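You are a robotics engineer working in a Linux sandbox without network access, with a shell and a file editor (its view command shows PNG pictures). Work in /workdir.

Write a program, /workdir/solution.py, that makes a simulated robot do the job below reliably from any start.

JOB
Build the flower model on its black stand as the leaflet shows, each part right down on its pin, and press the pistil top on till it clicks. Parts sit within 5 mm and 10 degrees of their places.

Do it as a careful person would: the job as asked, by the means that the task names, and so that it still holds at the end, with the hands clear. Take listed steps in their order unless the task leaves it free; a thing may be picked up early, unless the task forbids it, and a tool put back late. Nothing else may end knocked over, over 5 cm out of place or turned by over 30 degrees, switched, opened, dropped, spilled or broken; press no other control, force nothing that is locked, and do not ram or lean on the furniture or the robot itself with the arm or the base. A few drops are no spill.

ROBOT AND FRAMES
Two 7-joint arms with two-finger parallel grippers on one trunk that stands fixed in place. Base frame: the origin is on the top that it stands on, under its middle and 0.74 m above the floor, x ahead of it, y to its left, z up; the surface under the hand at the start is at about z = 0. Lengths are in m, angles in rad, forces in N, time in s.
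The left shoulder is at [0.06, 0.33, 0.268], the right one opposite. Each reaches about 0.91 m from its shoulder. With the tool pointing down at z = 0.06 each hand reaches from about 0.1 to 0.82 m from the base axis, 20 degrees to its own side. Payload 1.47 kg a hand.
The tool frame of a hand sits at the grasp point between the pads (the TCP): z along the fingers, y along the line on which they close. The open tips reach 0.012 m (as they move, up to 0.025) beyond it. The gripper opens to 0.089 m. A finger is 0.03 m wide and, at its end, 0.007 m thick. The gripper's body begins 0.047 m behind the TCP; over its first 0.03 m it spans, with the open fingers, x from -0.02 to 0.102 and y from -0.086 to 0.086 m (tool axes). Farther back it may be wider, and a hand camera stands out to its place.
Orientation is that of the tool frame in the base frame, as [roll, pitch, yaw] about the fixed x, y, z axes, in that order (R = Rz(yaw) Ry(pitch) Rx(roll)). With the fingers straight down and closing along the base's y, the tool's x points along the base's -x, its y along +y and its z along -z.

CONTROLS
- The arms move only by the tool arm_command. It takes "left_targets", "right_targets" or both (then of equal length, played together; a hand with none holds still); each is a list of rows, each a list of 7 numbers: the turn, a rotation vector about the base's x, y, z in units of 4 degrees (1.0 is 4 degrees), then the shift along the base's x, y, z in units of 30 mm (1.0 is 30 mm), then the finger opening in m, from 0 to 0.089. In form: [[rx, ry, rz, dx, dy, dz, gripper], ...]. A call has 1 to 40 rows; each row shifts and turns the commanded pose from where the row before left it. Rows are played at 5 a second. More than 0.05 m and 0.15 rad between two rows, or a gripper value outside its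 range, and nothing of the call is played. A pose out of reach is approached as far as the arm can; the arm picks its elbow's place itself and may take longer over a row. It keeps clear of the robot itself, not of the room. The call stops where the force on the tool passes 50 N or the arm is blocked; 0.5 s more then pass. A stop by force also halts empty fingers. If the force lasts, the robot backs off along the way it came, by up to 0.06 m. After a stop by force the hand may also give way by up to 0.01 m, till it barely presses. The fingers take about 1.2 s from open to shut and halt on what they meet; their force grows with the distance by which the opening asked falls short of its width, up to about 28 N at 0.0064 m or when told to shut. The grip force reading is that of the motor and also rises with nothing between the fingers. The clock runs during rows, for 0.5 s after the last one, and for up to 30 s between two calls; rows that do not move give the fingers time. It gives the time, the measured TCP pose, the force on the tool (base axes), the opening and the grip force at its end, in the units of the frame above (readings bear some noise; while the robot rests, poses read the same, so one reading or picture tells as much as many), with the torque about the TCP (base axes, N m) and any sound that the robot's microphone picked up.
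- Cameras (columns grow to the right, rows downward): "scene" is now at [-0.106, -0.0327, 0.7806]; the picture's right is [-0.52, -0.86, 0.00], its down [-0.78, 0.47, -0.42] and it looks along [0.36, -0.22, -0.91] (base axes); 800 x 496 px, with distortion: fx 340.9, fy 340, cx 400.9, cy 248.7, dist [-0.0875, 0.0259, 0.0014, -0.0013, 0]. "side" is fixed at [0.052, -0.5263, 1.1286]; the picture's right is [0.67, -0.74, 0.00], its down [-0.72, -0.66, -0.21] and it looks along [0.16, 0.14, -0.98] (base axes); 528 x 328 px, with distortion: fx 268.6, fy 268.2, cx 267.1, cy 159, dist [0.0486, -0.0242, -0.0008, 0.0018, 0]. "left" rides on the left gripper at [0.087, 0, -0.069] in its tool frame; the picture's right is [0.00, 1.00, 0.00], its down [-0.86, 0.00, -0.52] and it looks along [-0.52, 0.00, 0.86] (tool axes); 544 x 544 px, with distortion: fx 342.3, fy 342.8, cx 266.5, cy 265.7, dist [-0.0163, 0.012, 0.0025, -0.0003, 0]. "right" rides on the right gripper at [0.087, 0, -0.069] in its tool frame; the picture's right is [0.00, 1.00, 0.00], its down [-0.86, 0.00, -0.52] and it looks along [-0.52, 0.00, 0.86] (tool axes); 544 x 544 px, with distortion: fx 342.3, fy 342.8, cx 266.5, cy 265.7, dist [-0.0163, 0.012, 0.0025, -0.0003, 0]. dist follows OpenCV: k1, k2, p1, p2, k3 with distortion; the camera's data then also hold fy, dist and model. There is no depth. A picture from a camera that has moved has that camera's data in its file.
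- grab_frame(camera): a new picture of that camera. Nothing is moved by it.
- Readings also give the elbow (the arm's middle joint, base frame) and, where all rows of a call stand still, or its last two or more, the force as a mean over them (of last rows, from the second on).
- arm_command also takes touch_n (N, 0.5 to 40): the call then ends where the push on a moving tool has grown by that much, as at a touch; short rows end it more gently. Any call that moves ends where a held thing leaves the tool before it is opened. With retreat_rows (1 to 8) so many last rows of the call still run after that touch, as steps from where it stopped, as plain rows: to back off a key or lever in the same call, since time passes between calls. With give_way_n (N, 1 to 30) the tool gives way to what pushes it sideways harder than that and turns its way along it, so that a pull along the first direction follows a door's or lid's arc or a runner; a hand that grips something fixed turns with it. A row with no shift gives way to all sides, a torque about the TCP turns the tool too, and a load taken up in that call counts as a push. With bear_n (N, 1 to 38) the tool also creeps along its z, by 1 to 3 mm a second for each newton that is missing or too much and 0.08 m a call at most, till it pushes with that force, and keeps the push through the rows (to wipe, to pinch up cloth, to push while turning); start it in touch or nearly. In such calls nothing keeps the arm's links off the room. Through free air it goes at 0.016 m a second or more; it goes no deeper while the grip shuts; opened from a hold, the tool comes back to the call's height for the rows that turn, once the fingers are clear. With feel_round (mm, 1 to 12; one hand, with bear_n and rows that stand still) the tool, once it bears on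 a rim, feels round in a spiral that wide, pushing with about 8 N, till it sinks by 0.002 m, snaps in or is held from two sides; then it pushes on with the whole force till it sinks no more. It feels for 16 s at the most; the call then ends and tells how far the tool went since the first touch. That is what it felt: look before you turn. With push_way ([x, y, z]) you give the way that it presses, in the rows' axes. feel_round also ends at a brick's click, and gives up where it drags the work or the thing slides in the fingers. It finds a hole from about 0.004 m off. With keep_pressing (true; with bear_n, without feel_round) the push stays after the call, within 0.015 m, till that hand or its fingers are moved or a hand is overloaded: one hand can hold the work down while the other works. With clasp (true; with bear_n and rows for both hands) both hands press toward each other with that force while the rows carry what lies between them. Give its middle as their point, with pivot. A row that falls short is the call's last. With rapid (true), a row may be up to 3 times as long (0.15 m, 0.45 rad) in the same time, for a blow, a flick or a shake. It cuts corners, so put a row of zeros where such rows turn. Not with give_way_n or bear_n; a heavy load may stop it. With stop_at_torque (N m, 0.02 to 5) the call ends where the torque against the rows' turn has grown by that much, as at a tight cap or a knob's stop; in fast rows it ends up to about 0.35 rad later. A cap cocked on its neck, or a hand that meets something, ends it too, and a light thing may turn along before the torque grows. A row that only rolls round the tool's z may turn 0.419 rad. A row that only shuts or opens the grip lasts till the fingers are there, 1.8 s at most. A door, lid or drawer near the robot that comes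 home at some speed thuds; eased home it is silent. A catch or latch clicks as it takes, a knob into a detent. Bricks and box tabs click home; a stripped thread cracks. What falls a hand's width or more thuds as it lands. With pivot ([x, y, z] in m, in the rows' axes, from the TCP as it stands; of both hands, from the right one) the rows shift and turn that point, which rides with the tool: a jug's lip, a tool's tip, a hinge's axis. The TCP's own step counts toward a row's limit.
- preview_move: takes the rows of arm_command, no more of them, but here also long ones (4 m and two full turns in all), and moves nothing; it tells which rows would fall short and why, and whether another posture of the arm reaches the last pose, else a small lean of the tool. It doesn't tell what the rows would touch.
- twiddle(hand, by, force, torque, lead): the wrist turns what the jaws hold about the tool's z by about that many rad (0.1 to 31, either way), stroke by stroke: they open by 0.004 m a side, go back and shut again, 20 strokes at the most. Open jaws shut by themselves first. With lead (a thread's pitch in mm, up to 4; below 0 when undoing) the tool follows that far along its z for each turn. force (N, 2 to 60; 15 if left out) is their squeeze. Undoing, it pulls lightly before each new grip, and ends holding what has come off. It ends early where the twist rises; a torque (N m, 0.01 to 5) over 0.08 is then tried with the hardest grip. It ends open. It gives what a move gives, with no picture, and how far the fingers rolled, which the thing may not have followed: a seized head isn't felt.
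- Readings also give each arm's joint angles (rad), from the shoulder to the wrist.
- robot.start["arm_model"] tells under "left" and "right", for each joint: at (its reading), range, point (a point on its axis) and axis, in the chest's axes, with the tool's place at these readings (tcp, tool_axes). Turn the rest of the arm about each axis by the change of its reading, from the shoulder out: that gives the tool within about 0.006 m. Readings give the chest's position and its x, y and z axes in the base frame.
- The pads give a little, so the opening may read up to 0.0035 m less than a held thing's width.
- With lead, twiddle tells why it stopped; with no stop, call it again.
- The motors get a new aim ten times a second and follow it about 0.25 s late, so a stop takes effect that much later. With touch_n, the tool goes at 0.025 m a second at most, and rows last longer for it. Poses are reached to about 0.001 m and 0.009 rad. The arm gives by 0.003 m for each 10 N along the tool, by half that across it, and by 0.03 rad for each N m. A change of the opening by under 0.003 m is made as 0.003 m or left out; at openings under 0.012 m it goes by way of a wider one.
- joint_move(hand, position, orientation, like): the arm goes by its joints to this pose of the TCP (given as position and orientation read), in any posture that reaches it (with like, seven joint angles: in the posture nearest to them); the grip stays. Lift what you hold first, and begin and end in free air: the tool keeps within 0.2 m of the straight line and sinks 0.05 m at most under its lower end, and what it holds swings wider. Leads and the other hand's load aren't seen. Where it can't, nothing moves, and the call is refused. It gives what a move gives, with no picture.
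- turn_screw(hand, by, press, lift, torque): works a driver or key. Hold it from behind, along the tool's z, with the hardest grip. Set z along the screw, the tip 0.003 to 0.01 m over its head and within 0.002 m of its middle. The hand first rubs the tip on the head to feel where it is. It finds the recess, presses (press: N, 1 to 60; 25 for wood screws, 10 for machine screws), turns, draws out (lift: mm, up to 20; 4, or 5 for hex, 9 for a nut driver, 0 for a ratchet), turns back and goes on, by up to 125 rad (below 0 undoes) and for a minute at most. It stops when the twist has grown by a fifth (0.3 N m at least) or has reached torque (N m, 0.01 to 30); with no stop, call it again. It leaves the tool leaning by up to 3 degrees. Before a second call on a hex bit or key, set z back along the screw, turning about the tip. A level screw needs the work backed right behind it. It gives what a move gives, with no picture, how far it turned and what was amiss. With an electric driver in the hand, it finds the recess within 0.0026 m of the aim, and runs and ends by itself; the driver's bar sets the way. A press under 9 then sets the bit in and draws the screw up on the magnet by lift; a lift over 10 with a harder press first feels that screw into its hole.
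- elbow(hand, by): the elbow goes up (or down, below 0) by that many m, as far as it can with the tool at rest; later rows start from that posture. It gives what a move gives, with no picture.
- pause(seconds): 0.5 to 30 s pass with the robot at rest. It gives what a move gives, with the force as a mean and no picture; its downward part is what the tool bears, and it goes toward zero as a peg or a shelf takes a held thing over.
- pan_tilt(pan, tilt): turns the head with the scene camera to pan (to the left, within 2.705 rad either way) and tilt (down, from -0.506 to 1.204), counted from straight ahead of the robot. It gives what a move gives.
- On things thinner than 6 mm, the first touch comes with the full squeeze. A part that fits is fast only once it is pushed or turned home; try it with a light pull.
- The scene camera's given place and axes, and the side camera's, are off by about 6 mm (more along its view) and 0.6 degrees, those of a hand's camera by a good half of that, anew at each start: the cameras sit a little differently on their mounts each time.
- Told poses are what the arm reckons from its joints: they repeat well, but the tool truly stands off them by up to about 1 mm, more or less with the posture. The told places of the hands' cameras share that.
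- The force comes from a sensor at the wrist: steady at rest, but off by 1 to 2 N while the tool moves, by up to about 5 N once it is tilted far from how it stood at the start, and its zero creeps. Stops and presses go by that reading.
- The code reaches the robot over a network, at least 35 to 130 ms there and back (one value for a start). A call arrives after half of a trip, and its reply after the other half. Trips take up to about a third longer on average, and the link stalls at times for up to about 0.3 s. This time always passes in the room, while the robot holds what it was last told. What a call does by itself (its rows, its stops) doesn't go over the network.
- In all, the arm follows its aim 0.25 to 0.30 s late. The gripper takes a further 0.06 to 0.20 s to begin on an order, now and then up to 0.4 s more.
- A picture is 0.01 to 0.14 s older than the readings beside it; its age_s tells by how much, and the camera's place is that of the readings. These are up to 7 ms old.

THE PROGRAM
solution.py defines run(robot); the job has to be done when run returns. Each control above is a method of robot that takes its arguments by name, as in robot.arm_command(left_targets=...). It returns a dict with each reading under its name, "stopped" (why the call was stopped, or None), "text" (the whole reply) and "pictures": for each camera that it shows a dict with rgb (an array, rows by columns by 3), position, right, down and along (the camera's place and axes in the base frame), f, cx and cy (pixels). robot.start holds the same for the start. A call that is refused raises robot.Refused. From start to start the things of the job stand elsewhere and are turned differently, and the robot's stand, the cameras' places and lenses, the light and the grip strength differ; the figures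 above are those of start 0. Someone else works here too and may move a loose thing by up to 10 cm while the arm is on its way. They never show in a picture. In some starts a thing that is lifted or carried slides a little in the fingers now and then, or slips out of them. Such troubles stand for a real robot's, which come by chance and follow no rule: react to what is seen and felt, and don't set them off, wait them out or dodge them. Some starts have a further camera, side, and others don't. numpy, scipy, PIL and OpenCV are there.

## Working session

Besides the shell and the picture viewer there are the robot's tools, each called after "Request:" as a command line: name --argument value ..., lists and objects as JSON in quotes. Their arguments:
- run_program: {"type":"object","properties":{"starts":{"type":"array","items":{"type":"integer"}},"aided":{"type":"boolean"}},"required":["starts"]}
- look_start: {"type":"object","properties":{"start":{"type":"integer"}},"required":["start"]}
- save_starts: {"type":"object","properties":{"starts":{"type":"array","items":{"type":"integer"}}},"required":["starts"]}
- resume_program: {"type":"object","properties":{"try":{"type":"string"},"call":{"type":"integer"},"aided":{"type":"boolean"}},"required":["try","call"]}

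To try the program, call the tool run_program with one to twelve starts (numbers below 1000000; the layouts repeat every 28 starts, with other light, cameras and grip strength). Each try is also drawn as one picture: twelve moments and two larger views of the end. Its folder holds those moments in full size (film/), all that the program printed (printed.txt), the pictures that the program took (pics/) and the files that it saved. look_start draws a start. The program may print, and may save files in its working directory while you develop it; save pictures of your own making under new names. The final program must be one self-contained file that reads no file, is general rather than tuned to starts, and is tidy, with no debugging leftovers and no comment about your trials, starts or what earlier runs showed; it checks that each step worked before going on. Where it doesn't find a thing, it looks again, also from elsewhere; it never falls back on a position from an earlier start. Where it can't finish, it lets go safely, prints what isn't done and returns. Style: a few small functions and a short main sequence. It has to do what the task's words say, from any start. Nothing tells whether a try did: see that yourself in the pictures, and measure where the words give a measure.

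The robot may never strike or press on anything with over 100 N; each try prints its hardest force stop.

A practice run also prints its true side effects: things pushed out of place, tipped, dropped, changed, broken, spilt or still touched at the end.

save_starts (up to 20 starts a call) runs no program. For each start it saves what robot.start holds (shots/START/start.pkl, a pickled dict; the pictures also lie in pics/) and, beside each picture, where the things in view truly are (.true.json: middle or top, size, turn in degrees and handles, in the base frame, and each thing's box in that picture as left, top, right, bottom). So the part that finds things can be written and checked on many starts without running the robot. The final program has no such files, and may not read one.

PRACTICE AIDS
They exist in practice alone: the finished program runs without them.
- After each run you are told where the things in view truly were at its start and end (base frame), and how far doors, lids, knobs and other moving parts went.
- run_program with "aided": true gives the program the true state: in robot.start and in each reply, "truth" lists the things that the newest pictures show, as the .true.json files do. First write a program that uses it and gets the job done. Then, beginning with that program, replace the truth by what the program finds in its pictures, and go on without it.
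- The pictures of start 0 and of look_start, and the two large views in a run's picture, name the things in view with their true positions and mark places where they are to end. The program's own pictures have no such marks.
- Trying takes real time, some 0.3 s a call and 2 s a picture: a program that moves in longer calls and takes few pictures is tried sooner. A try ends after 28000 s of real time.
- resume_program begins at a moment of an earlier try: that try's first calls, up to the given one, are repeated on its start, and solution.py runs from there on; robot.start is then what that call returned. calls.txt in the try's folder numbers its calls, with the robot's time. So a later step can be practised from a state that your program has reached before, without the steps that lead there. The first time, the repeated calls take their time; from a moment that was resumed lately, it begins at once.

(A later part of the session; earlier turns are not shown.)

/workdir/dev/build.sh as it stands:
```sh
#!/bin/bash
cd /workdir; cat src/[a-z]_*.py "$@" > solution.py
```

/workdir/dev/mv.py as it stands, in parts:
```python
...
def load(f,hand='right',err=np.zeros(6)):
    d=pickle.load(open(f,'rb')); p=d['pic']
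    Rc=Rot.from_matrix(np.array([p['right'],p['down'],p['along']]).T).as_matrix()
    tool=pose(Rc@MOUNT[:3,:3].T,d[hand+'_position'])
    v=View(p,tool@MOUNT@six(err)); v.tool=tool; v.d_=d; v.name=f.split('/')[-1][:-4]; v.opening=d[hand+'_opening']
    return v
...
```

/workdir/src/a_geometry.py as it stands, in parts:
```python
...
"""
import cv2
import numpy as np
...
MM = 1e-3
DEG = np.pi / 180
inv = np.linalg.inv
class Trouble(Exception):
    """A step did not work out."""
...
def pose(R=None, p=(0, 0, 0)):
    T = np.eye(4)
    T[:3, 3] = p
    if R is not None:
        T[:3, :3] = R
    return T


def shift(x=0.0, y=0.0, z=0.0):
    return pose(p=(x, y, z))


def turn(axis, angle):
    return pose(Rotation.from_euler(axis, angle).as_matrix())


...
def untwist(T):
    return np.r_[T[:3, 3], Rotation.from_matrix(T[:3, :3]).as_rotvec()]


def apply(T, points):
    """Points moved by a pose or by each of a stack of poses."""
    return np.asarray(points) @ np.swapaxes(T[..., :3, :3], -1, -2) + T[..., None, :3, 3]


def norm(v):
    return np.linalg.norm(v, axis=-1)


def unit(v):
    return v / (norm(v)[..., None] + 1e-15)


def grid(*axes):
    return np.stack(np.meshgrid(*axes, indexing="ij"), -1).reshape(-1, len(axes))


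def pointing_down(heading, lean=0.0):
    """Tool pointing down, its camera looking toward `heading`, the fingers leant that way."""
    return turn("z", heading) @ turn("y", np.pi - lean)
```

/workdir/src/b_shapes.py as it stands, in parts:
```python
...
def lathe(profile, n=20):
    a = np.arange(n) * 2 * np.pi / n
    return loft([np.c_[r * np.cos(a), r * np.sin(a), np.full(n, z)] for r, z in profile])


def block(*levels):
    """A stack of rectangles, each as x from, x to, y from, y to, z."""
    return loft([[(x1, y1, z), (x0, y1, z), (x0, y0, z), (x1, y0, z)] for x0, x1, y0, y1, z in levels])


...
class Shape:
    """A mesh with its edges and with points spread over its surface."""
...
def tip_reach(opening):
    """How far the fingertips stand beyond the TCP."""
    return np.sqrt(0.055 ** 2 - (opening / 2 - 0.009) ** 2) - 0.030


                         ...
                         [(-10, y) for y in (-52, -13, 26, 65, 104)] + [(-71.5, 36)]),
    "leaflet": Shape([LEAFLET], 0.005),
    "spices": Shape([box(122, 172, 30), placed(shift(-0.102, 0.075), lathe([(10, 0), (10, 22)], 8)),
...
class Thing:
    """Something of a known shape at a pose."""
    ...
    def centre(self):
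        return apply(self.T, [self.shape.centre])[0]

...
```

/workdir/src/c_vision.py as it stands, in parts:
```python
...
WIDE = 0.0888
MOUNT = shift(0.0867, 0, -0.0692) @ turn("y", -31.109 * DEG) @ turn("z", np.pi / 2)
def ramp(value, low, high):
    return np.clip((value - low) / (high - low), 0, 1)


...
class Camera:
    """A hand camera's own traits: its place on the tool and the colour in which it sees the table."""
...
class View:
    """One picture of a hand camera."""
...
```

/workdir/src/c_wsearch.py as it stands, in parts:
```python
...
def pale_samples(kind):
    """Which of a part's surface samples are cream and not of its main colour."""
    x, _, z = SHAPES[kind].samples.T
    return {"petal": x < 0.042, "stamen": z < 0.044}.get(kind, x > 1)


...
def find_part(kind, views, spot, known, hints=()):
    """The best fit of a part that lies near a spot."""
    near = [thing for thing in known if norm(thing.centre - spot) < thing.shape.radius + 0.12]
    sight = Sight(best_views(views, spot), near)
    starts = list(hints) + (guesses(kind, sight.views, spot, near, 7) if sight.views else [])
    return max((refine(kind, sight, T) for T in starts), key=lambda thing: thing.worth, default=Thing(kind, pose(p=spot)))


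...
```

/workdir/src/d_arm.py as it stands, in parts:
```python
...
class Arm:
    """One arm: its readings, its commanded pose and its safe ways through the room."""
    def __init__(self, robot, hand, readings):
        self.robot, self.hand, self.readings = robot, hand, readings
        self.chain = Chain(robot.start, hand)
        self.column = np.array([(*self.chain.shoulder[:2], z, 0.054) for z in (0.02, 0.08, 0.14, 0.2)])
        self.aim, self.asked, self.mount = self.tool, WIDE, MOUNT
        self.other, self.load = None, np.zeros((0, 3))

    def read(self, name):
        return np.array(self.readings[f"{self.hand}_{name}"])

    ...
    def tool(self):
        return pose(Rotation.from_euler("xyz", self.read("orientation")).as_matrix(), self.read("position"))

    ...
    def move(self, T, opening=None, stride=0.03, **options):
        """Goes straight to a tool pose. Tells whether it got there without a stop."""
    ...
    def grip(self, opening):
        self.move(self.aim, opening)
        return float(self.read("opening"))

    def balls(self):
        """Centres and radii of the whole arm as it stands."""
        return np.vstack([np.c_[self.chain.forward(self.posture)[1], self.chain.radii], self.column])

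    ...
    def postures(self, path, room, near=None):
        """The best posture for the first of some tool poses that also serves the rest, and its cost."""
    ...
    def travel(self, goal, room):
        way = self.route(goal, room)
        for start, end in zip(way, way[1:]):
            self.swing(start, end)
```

View /workdir/my/a.png

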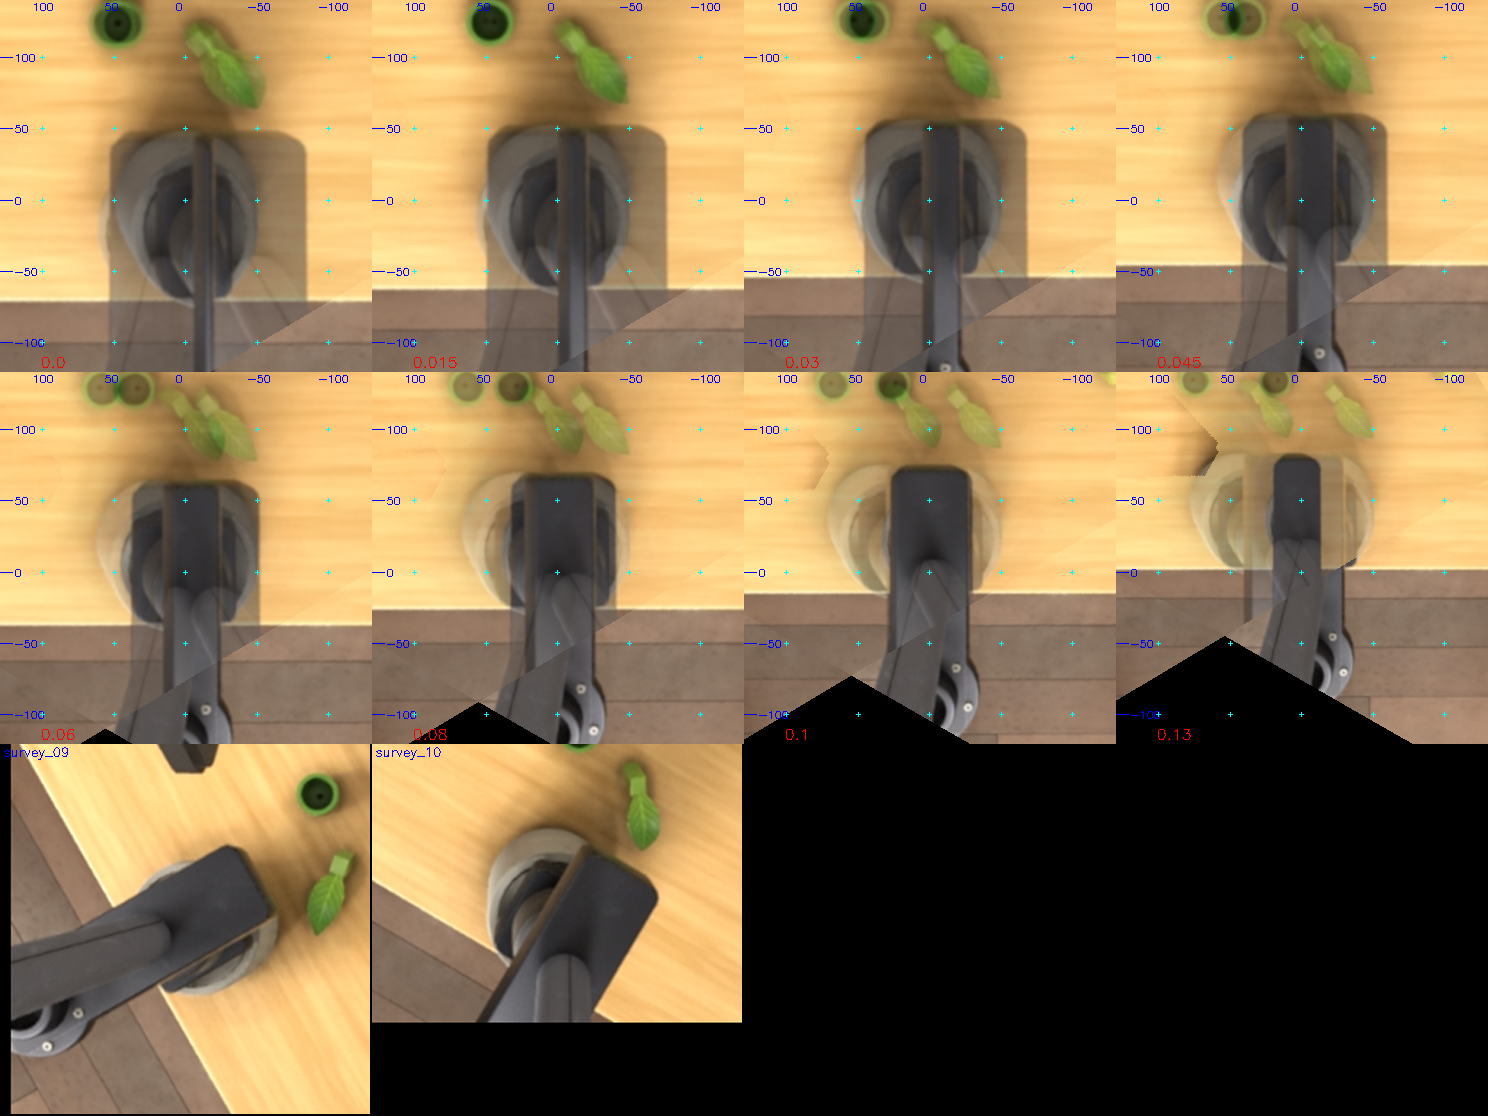

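```bash
cd /workdir
python - <<'E'
s=open('/workdir/src/b_shapes.py').read()
s=s.replace('''    "leaflet": Shape(''','''    "column": Shape([lathe([(64, 0), (64, 12), (48, 14), (48, 260)], 16),
                     block((-105, -40, -20, 20, 15), (-105, -40, -20, 20, 70))], 0.004),
    "trunk": Shape([lathe([(51, 0), (51, 15), (36, 30), (36, 85)], 16), lathe([(20, 105), (20, 400)], 8),
                    block((-110, 76, -29, 29, 85), (-110, 76, -29, 29, 106))], 0.004),
    "leaflet": Shape(''')
open('/workdir/src/b_shapes.py','w').write(s)
s=open('/workdir/src/d_arm.py').read()
s=s.replace("self.aim, self.asked, self.mount = self.tool, WIDE, MOUNT","self.aim, self.asked, self.camera = self.tool, WIDE, Camera()")
s=s.replace('''    def balls(self):''','''    def picture(self):
        picture = self.robot.grab_frame(camera=self.hand)["pictures"][self.hand]
        return View(self.camera, picture, self.read("position"), float(self.read("opening")))

    def balls(self):''')
open('/workdir/src/d_arm.py','w').write(s)
E
cat > src/e_cell.py <<'E'


# ---------------------------------------------------------------- the work place

def aimed(eye, target, heading):
    """The tool pose whose camera looks from eye to target, with the fingers on the side of `heading`."""
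    along, side = unit(np.subtract(target, eye)), np.array([np.cos(heading), np.sin(heading), 0])
    down = unit(side - (side @ along) * along)
    return pose(np.c_[np.cross(down, along), down, along], eye) @ inv(MOUNT)


class Cell:
    """The arms and all that is known of the things on the table."""

    def __init__(self, robot):
        readings = dict(robot.start)
        self.arms = left, right = [Arm(robot, hand, readings) for hand in ("left", "right")]
        left.other, right.other = right, left
        self.things, self.stand = [], None
        self.fixtures = [Thing("trunk", pose())] + [Thing("column", shift(*arm.chain.shoulder[:2])) for arm in self.arms]

    def others(self, *left_out):
        return [thing for thing in self.things + self.fixtures if thing not in left_out]

    def room(self, *left_out):
        """The points that the arms keep off; a cautious guess as long as nothing is known."""
        if not self.things:
            return cKDTree(np.vstack([grid(np.arange(x, 0.7, 0.03), np.arange(y, 1, 0.03), [z])
                                      for x, y, z in ((0.2, -1, 0.12), (0.46, -0.7, 0.2), (0.5, -0.7, 0.29))]))
        points = np.vstack([thing.points for thing in self.others(*left_out, *self.fixtures[1:])])
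        return cKDTree(points[np.unique((points // 0.008) @ (1, 1e3, 1e6), return_index=True)[1]])

    def go(self, arm, poses, room=None):
        """Brings the tool to the best reachable of some poses."""
        room = room or self.room()
        goal, _ = min((arm.postures([T], room) for T in poses), key=lambda found: found[1])
        if goal is None:
            raise Trouble(f"the {arm.hand} arm doesn't reach there")
        arm.travel(goal, room)

    def park(self, arm):
        place = np.array([0.12, 0.7 * np.sign(arm.chain.shoulder[1]), 0.38])
        if norm(arm.tool[:3, 3] - place) > 0.02:
            self.go(arm, [pose(p=place) @ pointing_down(heading) for heading in np.arange(8) * np.pi / 4])

    def survey(self):
        """Pictures of the whole table from above."""
        views = []
        for arm, ys in zip(self.arms[::-1], ((-0.81, -0.62, -0.43, -0.24), (-0.05, 0.14, 0.33, 0.52))):
            self.park(arm.other)
            for i, y in enumerate(ys):
                near = 0.25 if abs(y - arm.chain.shoulder[1]) < 0.11 else 0.16
                for x in (near, 0.41)[::1 if i % 2 else -1]:
                    self.go(arm, [aimed((x, y, 0.41), (x, y, 0), heading) for heading in np.arange(12) * np.pi / 6])
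                    views.append(arm.picture())
        return views

    def look(self, arm, target, count, distance=0.21, subject=()):
        """Pictures of a spot from several sides."""
        room, views = self.room(), []
        ways = np.array([apply(turn("z", around * DEG) @ turn("y", off * DEG), [(0, 0, 1)])[0]
                         for off in (12, 38) for around in range(0, 360, 90 if off < 20 else 45)])
        screens = cKDTree(np.vstack([thing.points for thing in self.others(*subject)]))
        rays = target + ways[:, None] * np.arange(0.03, distance, 0.006)[:, None]
        penalty = 0.8 * (screens.query(rays, distance_upper_bound=0.008)[0] < 1).any(1)
        for extra in (0, 0.06, 0.12):
            choices = [(k, aimed(target + (distance + extra) * way, target, heading))
                       for k, way in enumerate(ways) for heading in np.arange(6) * np.pi / 3]
            while len(views) < count:
                choices.sort(key=lambda choice: penalty[choice[0]] + 0.3 * norm(untwist(inv(arm.tool) @ choice[1])[3:]))
                found = ((k, *arm.postures([T], room)) for k, T in choices if penalty[k] < 5)
                found = list(islice((each for each in found if each[1] is not None), 12))
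                if not found:
                    break
                k, goal, _ = min(found, key=lambda each: each[2] + penalty[each[0]])
                arm.travel(goal, room)
                views.append(arm.picture())
                penalty += 9 * ramp(ways @ ways[k], np.cos(50 * DEG), np.cos(20 * DEG)) ** 2
        return views
E
sed -i 's/^import cv2$/from itertools import islice\n\nimport cv2/' src/a_geometry.py
cat > dev/xcommon.py <<'E'


import pickle, time
np.set_printoptions(suppress=True, precision=1, linewidth=170)
VERBOSE = 0
COUNT = [0]
_picture = Arm.picture
def _saved(self, name=None):
    v = _picture(self); COUNT[0] += 1
    pic = dict(rgb=v.rgb, dist=v.dist, f=v.focal[0], fy=v.focal[1], cx=v.middle[0], cy=v.middle[1])
    pic.update(zip(('right', 'down', 'along'), (v.tool @ MOUNT)[:3, :3].T))
    d = {k: x for k, x in self.readings.items() if k not in ('pictures', 'arm_model', 'text', 'truth')}
    d.update(pic=pic, hand=self.hand, mount=self.camera.mount, wood=self.camera.wood)
    pickle.dump(d, open(f'v{COUNT[0]:03d}{name or ""}.pkl', 'wb')); return v
Arm.picture = _saved
def cached(robot, s):
    c = Cell(robot)
    for h, (m, w) in pickle.load(open(f'/workdir/my/cal{s}.pkl', 'rb')).items():
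        a = c.arms[h == 'right']; a.camera.mount, a.camera.wood = m, w
    c.things = [Thing(*x) for f in ('furn', 'parts') for x in pickle.load(open(f'/workdir/my/{f}{s}.pkl', 'rb'))]
    c.stand = c.things[0]
    return c
def which(robot):
    for s in range(14):
        d = pickle.load(open(f'/workdir/shots/{s}/start.pkl', 'rb'))
        if np.allclose(d['pictures']['scene']['position'], robot.start['pictures']['scene']['position'], atol=2e-4): return s
def fmt(T): e = untwist(T); return f'{e[:3] / MM} {e[3:] / DEG}'
def tiltof(T): return np.degrees(np.arccos(np.clip(T[2, 2], -1, 1)))
def grasp(x, z, phi, flip, width):
    """tool in part frame; tip centre at x,z (mm); camera on -x side unless flip"""
    return shift(x * MM, 0, z * MM) @ turn('y', np.pi - phi * DEG) @ turn('z', np.pi * flip) @ shift(z=-tip_reach(width * MM))
def relook(c, arm, th, n=3):
    views = c.look(arm, th.centre, n, subject=[th])
    new = find_part(th.kind, views, apply(th.T, [th.shape.samples[~pale_samples(th.kind)].mean(0)])[0], c.others(th), [th.T])
    print(th.kind, 'worth', round(new.worth, 2), 'moved', (new.centre - th.centre) / MM, 'tilt', round(tiltof(new.T), 1), 'low', round(new.points[:, 2].min() / MM, 1))
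    th.T = new.T
def approach(c, arm, T, opening, back=0.07):
    q, cost = arm.postures([T @ shift(z=-back), T], c.room())
    if q is None: raise Trouble('no posture')
    arm.travel(q, c.room()); arm.move(T @ shift(z=-back), opening); arm.move(T @ shift(z=-0.02))
    return arm.move(T, touch_n=6)
def state(arm): return f"open {arm.read('opening') / MM:.1f} grip {float(arm.read('grip_force')):.0f} F {arm.read('ft_force')} stop {arm.readings.get('stopped')}"
E
cat > dev/exp4.py <<'E'
def run(robot):
    s = which(robot); c = cached(robot, s); L, R = c.arms
    todo = [min((t for t in c.things if t.kind == k), key=lambda t: tiltof(t.T) + t.T[0, 3]) for k in ('sepal', 'leaf', 'petal')]
    for th in todo:
        arm = L if th.centre[1] > 0 else R
        c.park(arm.other); t = time.time()
        relook(c, arm, th); print('clock', arm.readings['clock'], round(time.time() - t, 1))
        for x in (-7.5, -3.5, 0, 4):
            T = th.T @ grasp(x, 5, 0, 0, 12.5)
            if x == -7.5: ok = approach(c, arm, T, 0.04)
            else: ok = arm.move(T, touch_n=6)
            arm.grip(0.0); print(th.kind, x, ok, state(arm)); arm.picture(f'_{th.kind}{x}')
            arm.grip(0.04)
        arm.move(shift(z=0.12) @ arm.aim); arm.grip(WIDE)
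E
dev/build.sh dev/xcommon.py dev/exp4.py
```

```text
(no output)
```

Request:
run_program --starts '[12]'

```text
start 12: the program ran to its end; ended at 114 s after 85 calls; force stops 0; side effects: none; picture: runs/012_start12/film.png
truly, at the start (base frame, m): flower model stand middle [0.318, 0.051, 0.058], turned -178.0 degrees; model leaf middle [0.367, 0.478, 0.029], turned -5.0 degrees; model leaf middle [0.241, -0.328, 0.009], turned 110.0 degrees; narrow sepal middle [0.271, -0.228, 0.02], turned 29.0 degrees; model petal middle [0.254, 0.489, 0.036], turned -5.0 degrees; stamen middle [0.331, -0.111, 0.042], turned -89.0 degrees; narrow sepal middle [0.418, -0.164, 0.027], turned 1.0 degrees; model petal middle [0.246, 0.406, 0.036], turned -5.0 degrees; stamen middle [0.332, -0.15, 0.042], turned -89.0 degrees; narrow sepal middle [0.377, -0.32, 0.014], turned 88.0 degrees; model petal middle [0.184, 0.274, 0.011], turned -169.0 degrees; stamen middle [0.333, -0.189, 0.042], turned -89.0 degrees; narrow sepal middle [0.42, -0.248, 0.02], turned -82.0 degrees; model petal middle [0.361, 0.395, 0.036], turned -5.0 degrees; stamen middle [0.334, -0.228, 0.042], turned -89.0 degrees; narrow sepal middle [0.093, -0.027, 0.01], turned -141.0 degrees
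truly, at the end (base frame, m): flower model stand middle [0.318, 0.051, 0.058], turned -178.0 degrees; model leaf middle [0.389, 0.469, 0.029], turned -8.0 degrees; model leaf middle [0.241, -0.328, 0.009], turned 110.0 degrees; narrow sepal middle [0.271, -0.228, 0.02], turned 29.0 degrees; model petal middle [0.277, 0.487, 0.037], turned -8.0 degrees; stamen middle [0.332, -0.111, 0.042], turned -89.0 degrees; narrow sepal middle [0.418, -0.164, 0.026], turned 2.0 degrees; model petal middle [0.265, 0.404, 0.036], turned -8.0 degrees; stamen middle [0.332, -0.15, 0.042], turned -89.0 degrees; narrow sepal middle [0.377, -0.32, 0.014], turned 88.0 degrees; model petal middle [0.193, 0.274, 0.011], turned -171.0 degrees; stamen middle [0.333, -0.189, 0.042], turned -89.0 degrees; narrow sepal middle [0.421, -0.248, 0.02], turned -82.0 degrees; model petal middle [0.379, 0.387, 0.036], turned -8.0 degrees; stamen middle [0.334, -0.228, 0.042], turned -89.0 degrees; narrow sepal middle [0.093, -0.027, 0.01], turned -141.0 degrees
sepal worth 0.7 moved [ 0.8  0.1 -0.3] tilt 0.9 low 10.0
clock 11.7 11.3
sepal -7.5 True open 12.5 grip 26 F [-0.3 -0.1  0.1] stop None
sepal -3.5 True open 14.5 grip 26 F [-2.9  0.1  1.1] stop None
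sepal 0 True open 16.8 grip 26 F [-3.7  0.1  1.1] stop None
sepal 4 True open 21.3 grip 26 F [-0.2  0.8 -0.1] stop None
leaf worth 0.7 moved [0.4 0.3 0.3] tilt 1.6 low 10.1
clock 54.0 13.0
leaf -7.5 True open 12.5 grip 26 F [-0.1  0.3  0. ] stop None
leaf -3.5 True open 12.5 grip 25 F [-2.8  1.4  0.9] stop None
leaf 0 True open 12.5 grip 25 F [-3.8  0.4  0.9] stop None
leaf 4 True open 12.5 grip 26 F [-2.5  0.   0.3] stop None
petal worth 0.17 moved [11.2  0.8 -7.9] tilt 14.2 low 10.1
clock 87.8 10.7
petal -7.5 True open 12.7 grip 26 F [-1.9  2.5  0.1] stop None
petal -3.5 True open 12.7 grip 26 F [-3.9  1.6  1.7] stop None
petal 0 True open 12.5 grip 26 F [-3.1  1.   1.6] stop None
petal 4 True open 12.5 grip 26 F [-3.6  0.7  1.7] stop None
```

```bash
cd /workdir && ls -la . src dev && wc -l src/*.py
```

```text
.:
total 100
drwxr-xr-x  9 agent agent  4096 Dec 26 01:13 .
drwxr-xr-x 22 root  root   4096 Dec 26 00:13 ..
drwxr-xr-x  2 agent agent  4096 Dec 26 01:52 dev
drwxr-xr-x  2 agent agent  4096 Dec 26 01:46 my
drwxr-xr-x  2 agent agent  4096 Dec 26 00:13 pics
drwxr-xr-x 25 agent agent  4096 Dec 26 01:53 runs
drwxr-xr-x 16 agent agent  4096 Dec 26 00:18 shots
-rw-r--r--  1 agent agent 55270 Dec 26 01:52 solution.py
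drwxr-xr-x  2 agent agent  4096 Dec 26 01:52 src
drwxr-xr-x  3 agent agent  4096 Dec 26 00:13 start0

dev:
total 148
drwxr-xr-x 2 agent agent  4096 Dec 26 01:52 .
drwxr-xr-x 9 agent agent  4096 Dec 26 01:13 ..
-rw-r--r-- 1 agent agent  4856 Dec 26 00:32 ba.py
-rwxr-xr-x 1 agent agent    63 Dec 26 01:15 build.sh
-rw-r--r-- 1 agent agent   603 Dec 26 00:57 chk_cal.py
-rw-r--r-- 1 agent agent   645 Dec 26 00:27 crop.py
-rw-r--r-- 1 agent agent  2646 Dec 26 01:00 exp1.py
-rw-r--r-- 1 agent agent  1419 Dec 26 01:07 exp2.py
-rw-r--r-- 1 agent agent  2018 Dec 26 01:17 exp3.py
-rw-r--r-- 1 agent agent   767 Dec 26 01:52 exp4.py
-rw-r--r-- 1 agent agent   865 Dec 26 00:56 fit2.py
-rw-r--r-- 1 agent agent  1419 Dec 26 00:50 fit_blade.py
-rw-r--r-- 1 agent agent  2677 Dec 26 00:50 fit_finger.py
-rw-r--r-- 1 agent agent  2297 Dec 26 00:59 fit_round.py
-rw-r--r-- 1 agent agent  1947 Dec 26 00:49 fit_stand.py
-rw-r--r-- 1 agent agent   473 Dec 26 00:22 geo.py
-rw-r--r-- 1 agent agent  2994 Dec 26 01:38 lib.py
-rw-r--r-- 1 agent agent   703 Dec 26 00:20 mont.py
-rw-r--r-- 1 agent agent 12245 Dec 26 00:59 mv.py
-rw-r--r-- 1 agent agent   466 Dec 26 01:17 pm.py
-rw-r--r-- 1 agent agent   271 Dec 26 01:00 t1.py
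-rw-r--r-- 1 agent agent   812 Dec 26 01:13 t2.py
-rw-r--r-- 1 agent agent   611 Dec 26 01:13 t3.py
-rw-r--r-- 1 agent agent   210 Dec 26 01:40 t4.py
-rw-r--r-- 1 agent agent  1350 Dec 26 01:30 t5.py
-rw-r--r-- 1 agent agent   662 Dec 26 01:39 t6.py
-rw-r--r-- 1 agent agent   893 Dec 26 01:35 t7.py
-rw-r--r-- 1 agent agent   381 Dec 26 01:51 t7b.py
-rw-r--r-- 1 agent agent   812 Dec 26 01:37 t8.py
-rw-r--r-- 1 agent agent   545 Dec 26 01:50 t9.py
-rw-r--r-- 1 agent agent  2466 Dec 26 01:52 xcommon.py
-rw-r--r-- 1 agent agent  5514 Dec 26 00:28 xlib.py
-rw-r--r-- 1 agent agent  1096 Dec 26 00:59 zoom.py

src:
total 76
drwxr-xr-x 2 agent agent  4096 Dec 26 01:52 .
drwxr-xr-x 9 agent agent  4096 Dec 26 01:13 ..
-rw-r--r-- 1 agent agent  1792 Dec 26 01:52 a_geometry.py
-rw-r--r-- 1 agent agent  8585 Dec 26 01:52 b_shapes.py
-rw-r--r-- 1 agent agent 12201 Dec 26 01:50 c_vision.py
-rw-r--r-- 1 agent agent 12428 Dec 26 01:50 c_wsearch.py
-rw-r--r-- 1 agent agent 12717 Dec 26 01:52 d_arm.py
-rw-r--r-- 1 agent agent  4314 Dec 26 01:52 e_cell.py
   70 src/a_geometry.py
  152 src/b_shapes.py
  220 src/c_vision.py
  229 src/c_wsearch.py
  248 src/d_arm.py
   79 src/e_cell.py
  998 total
```

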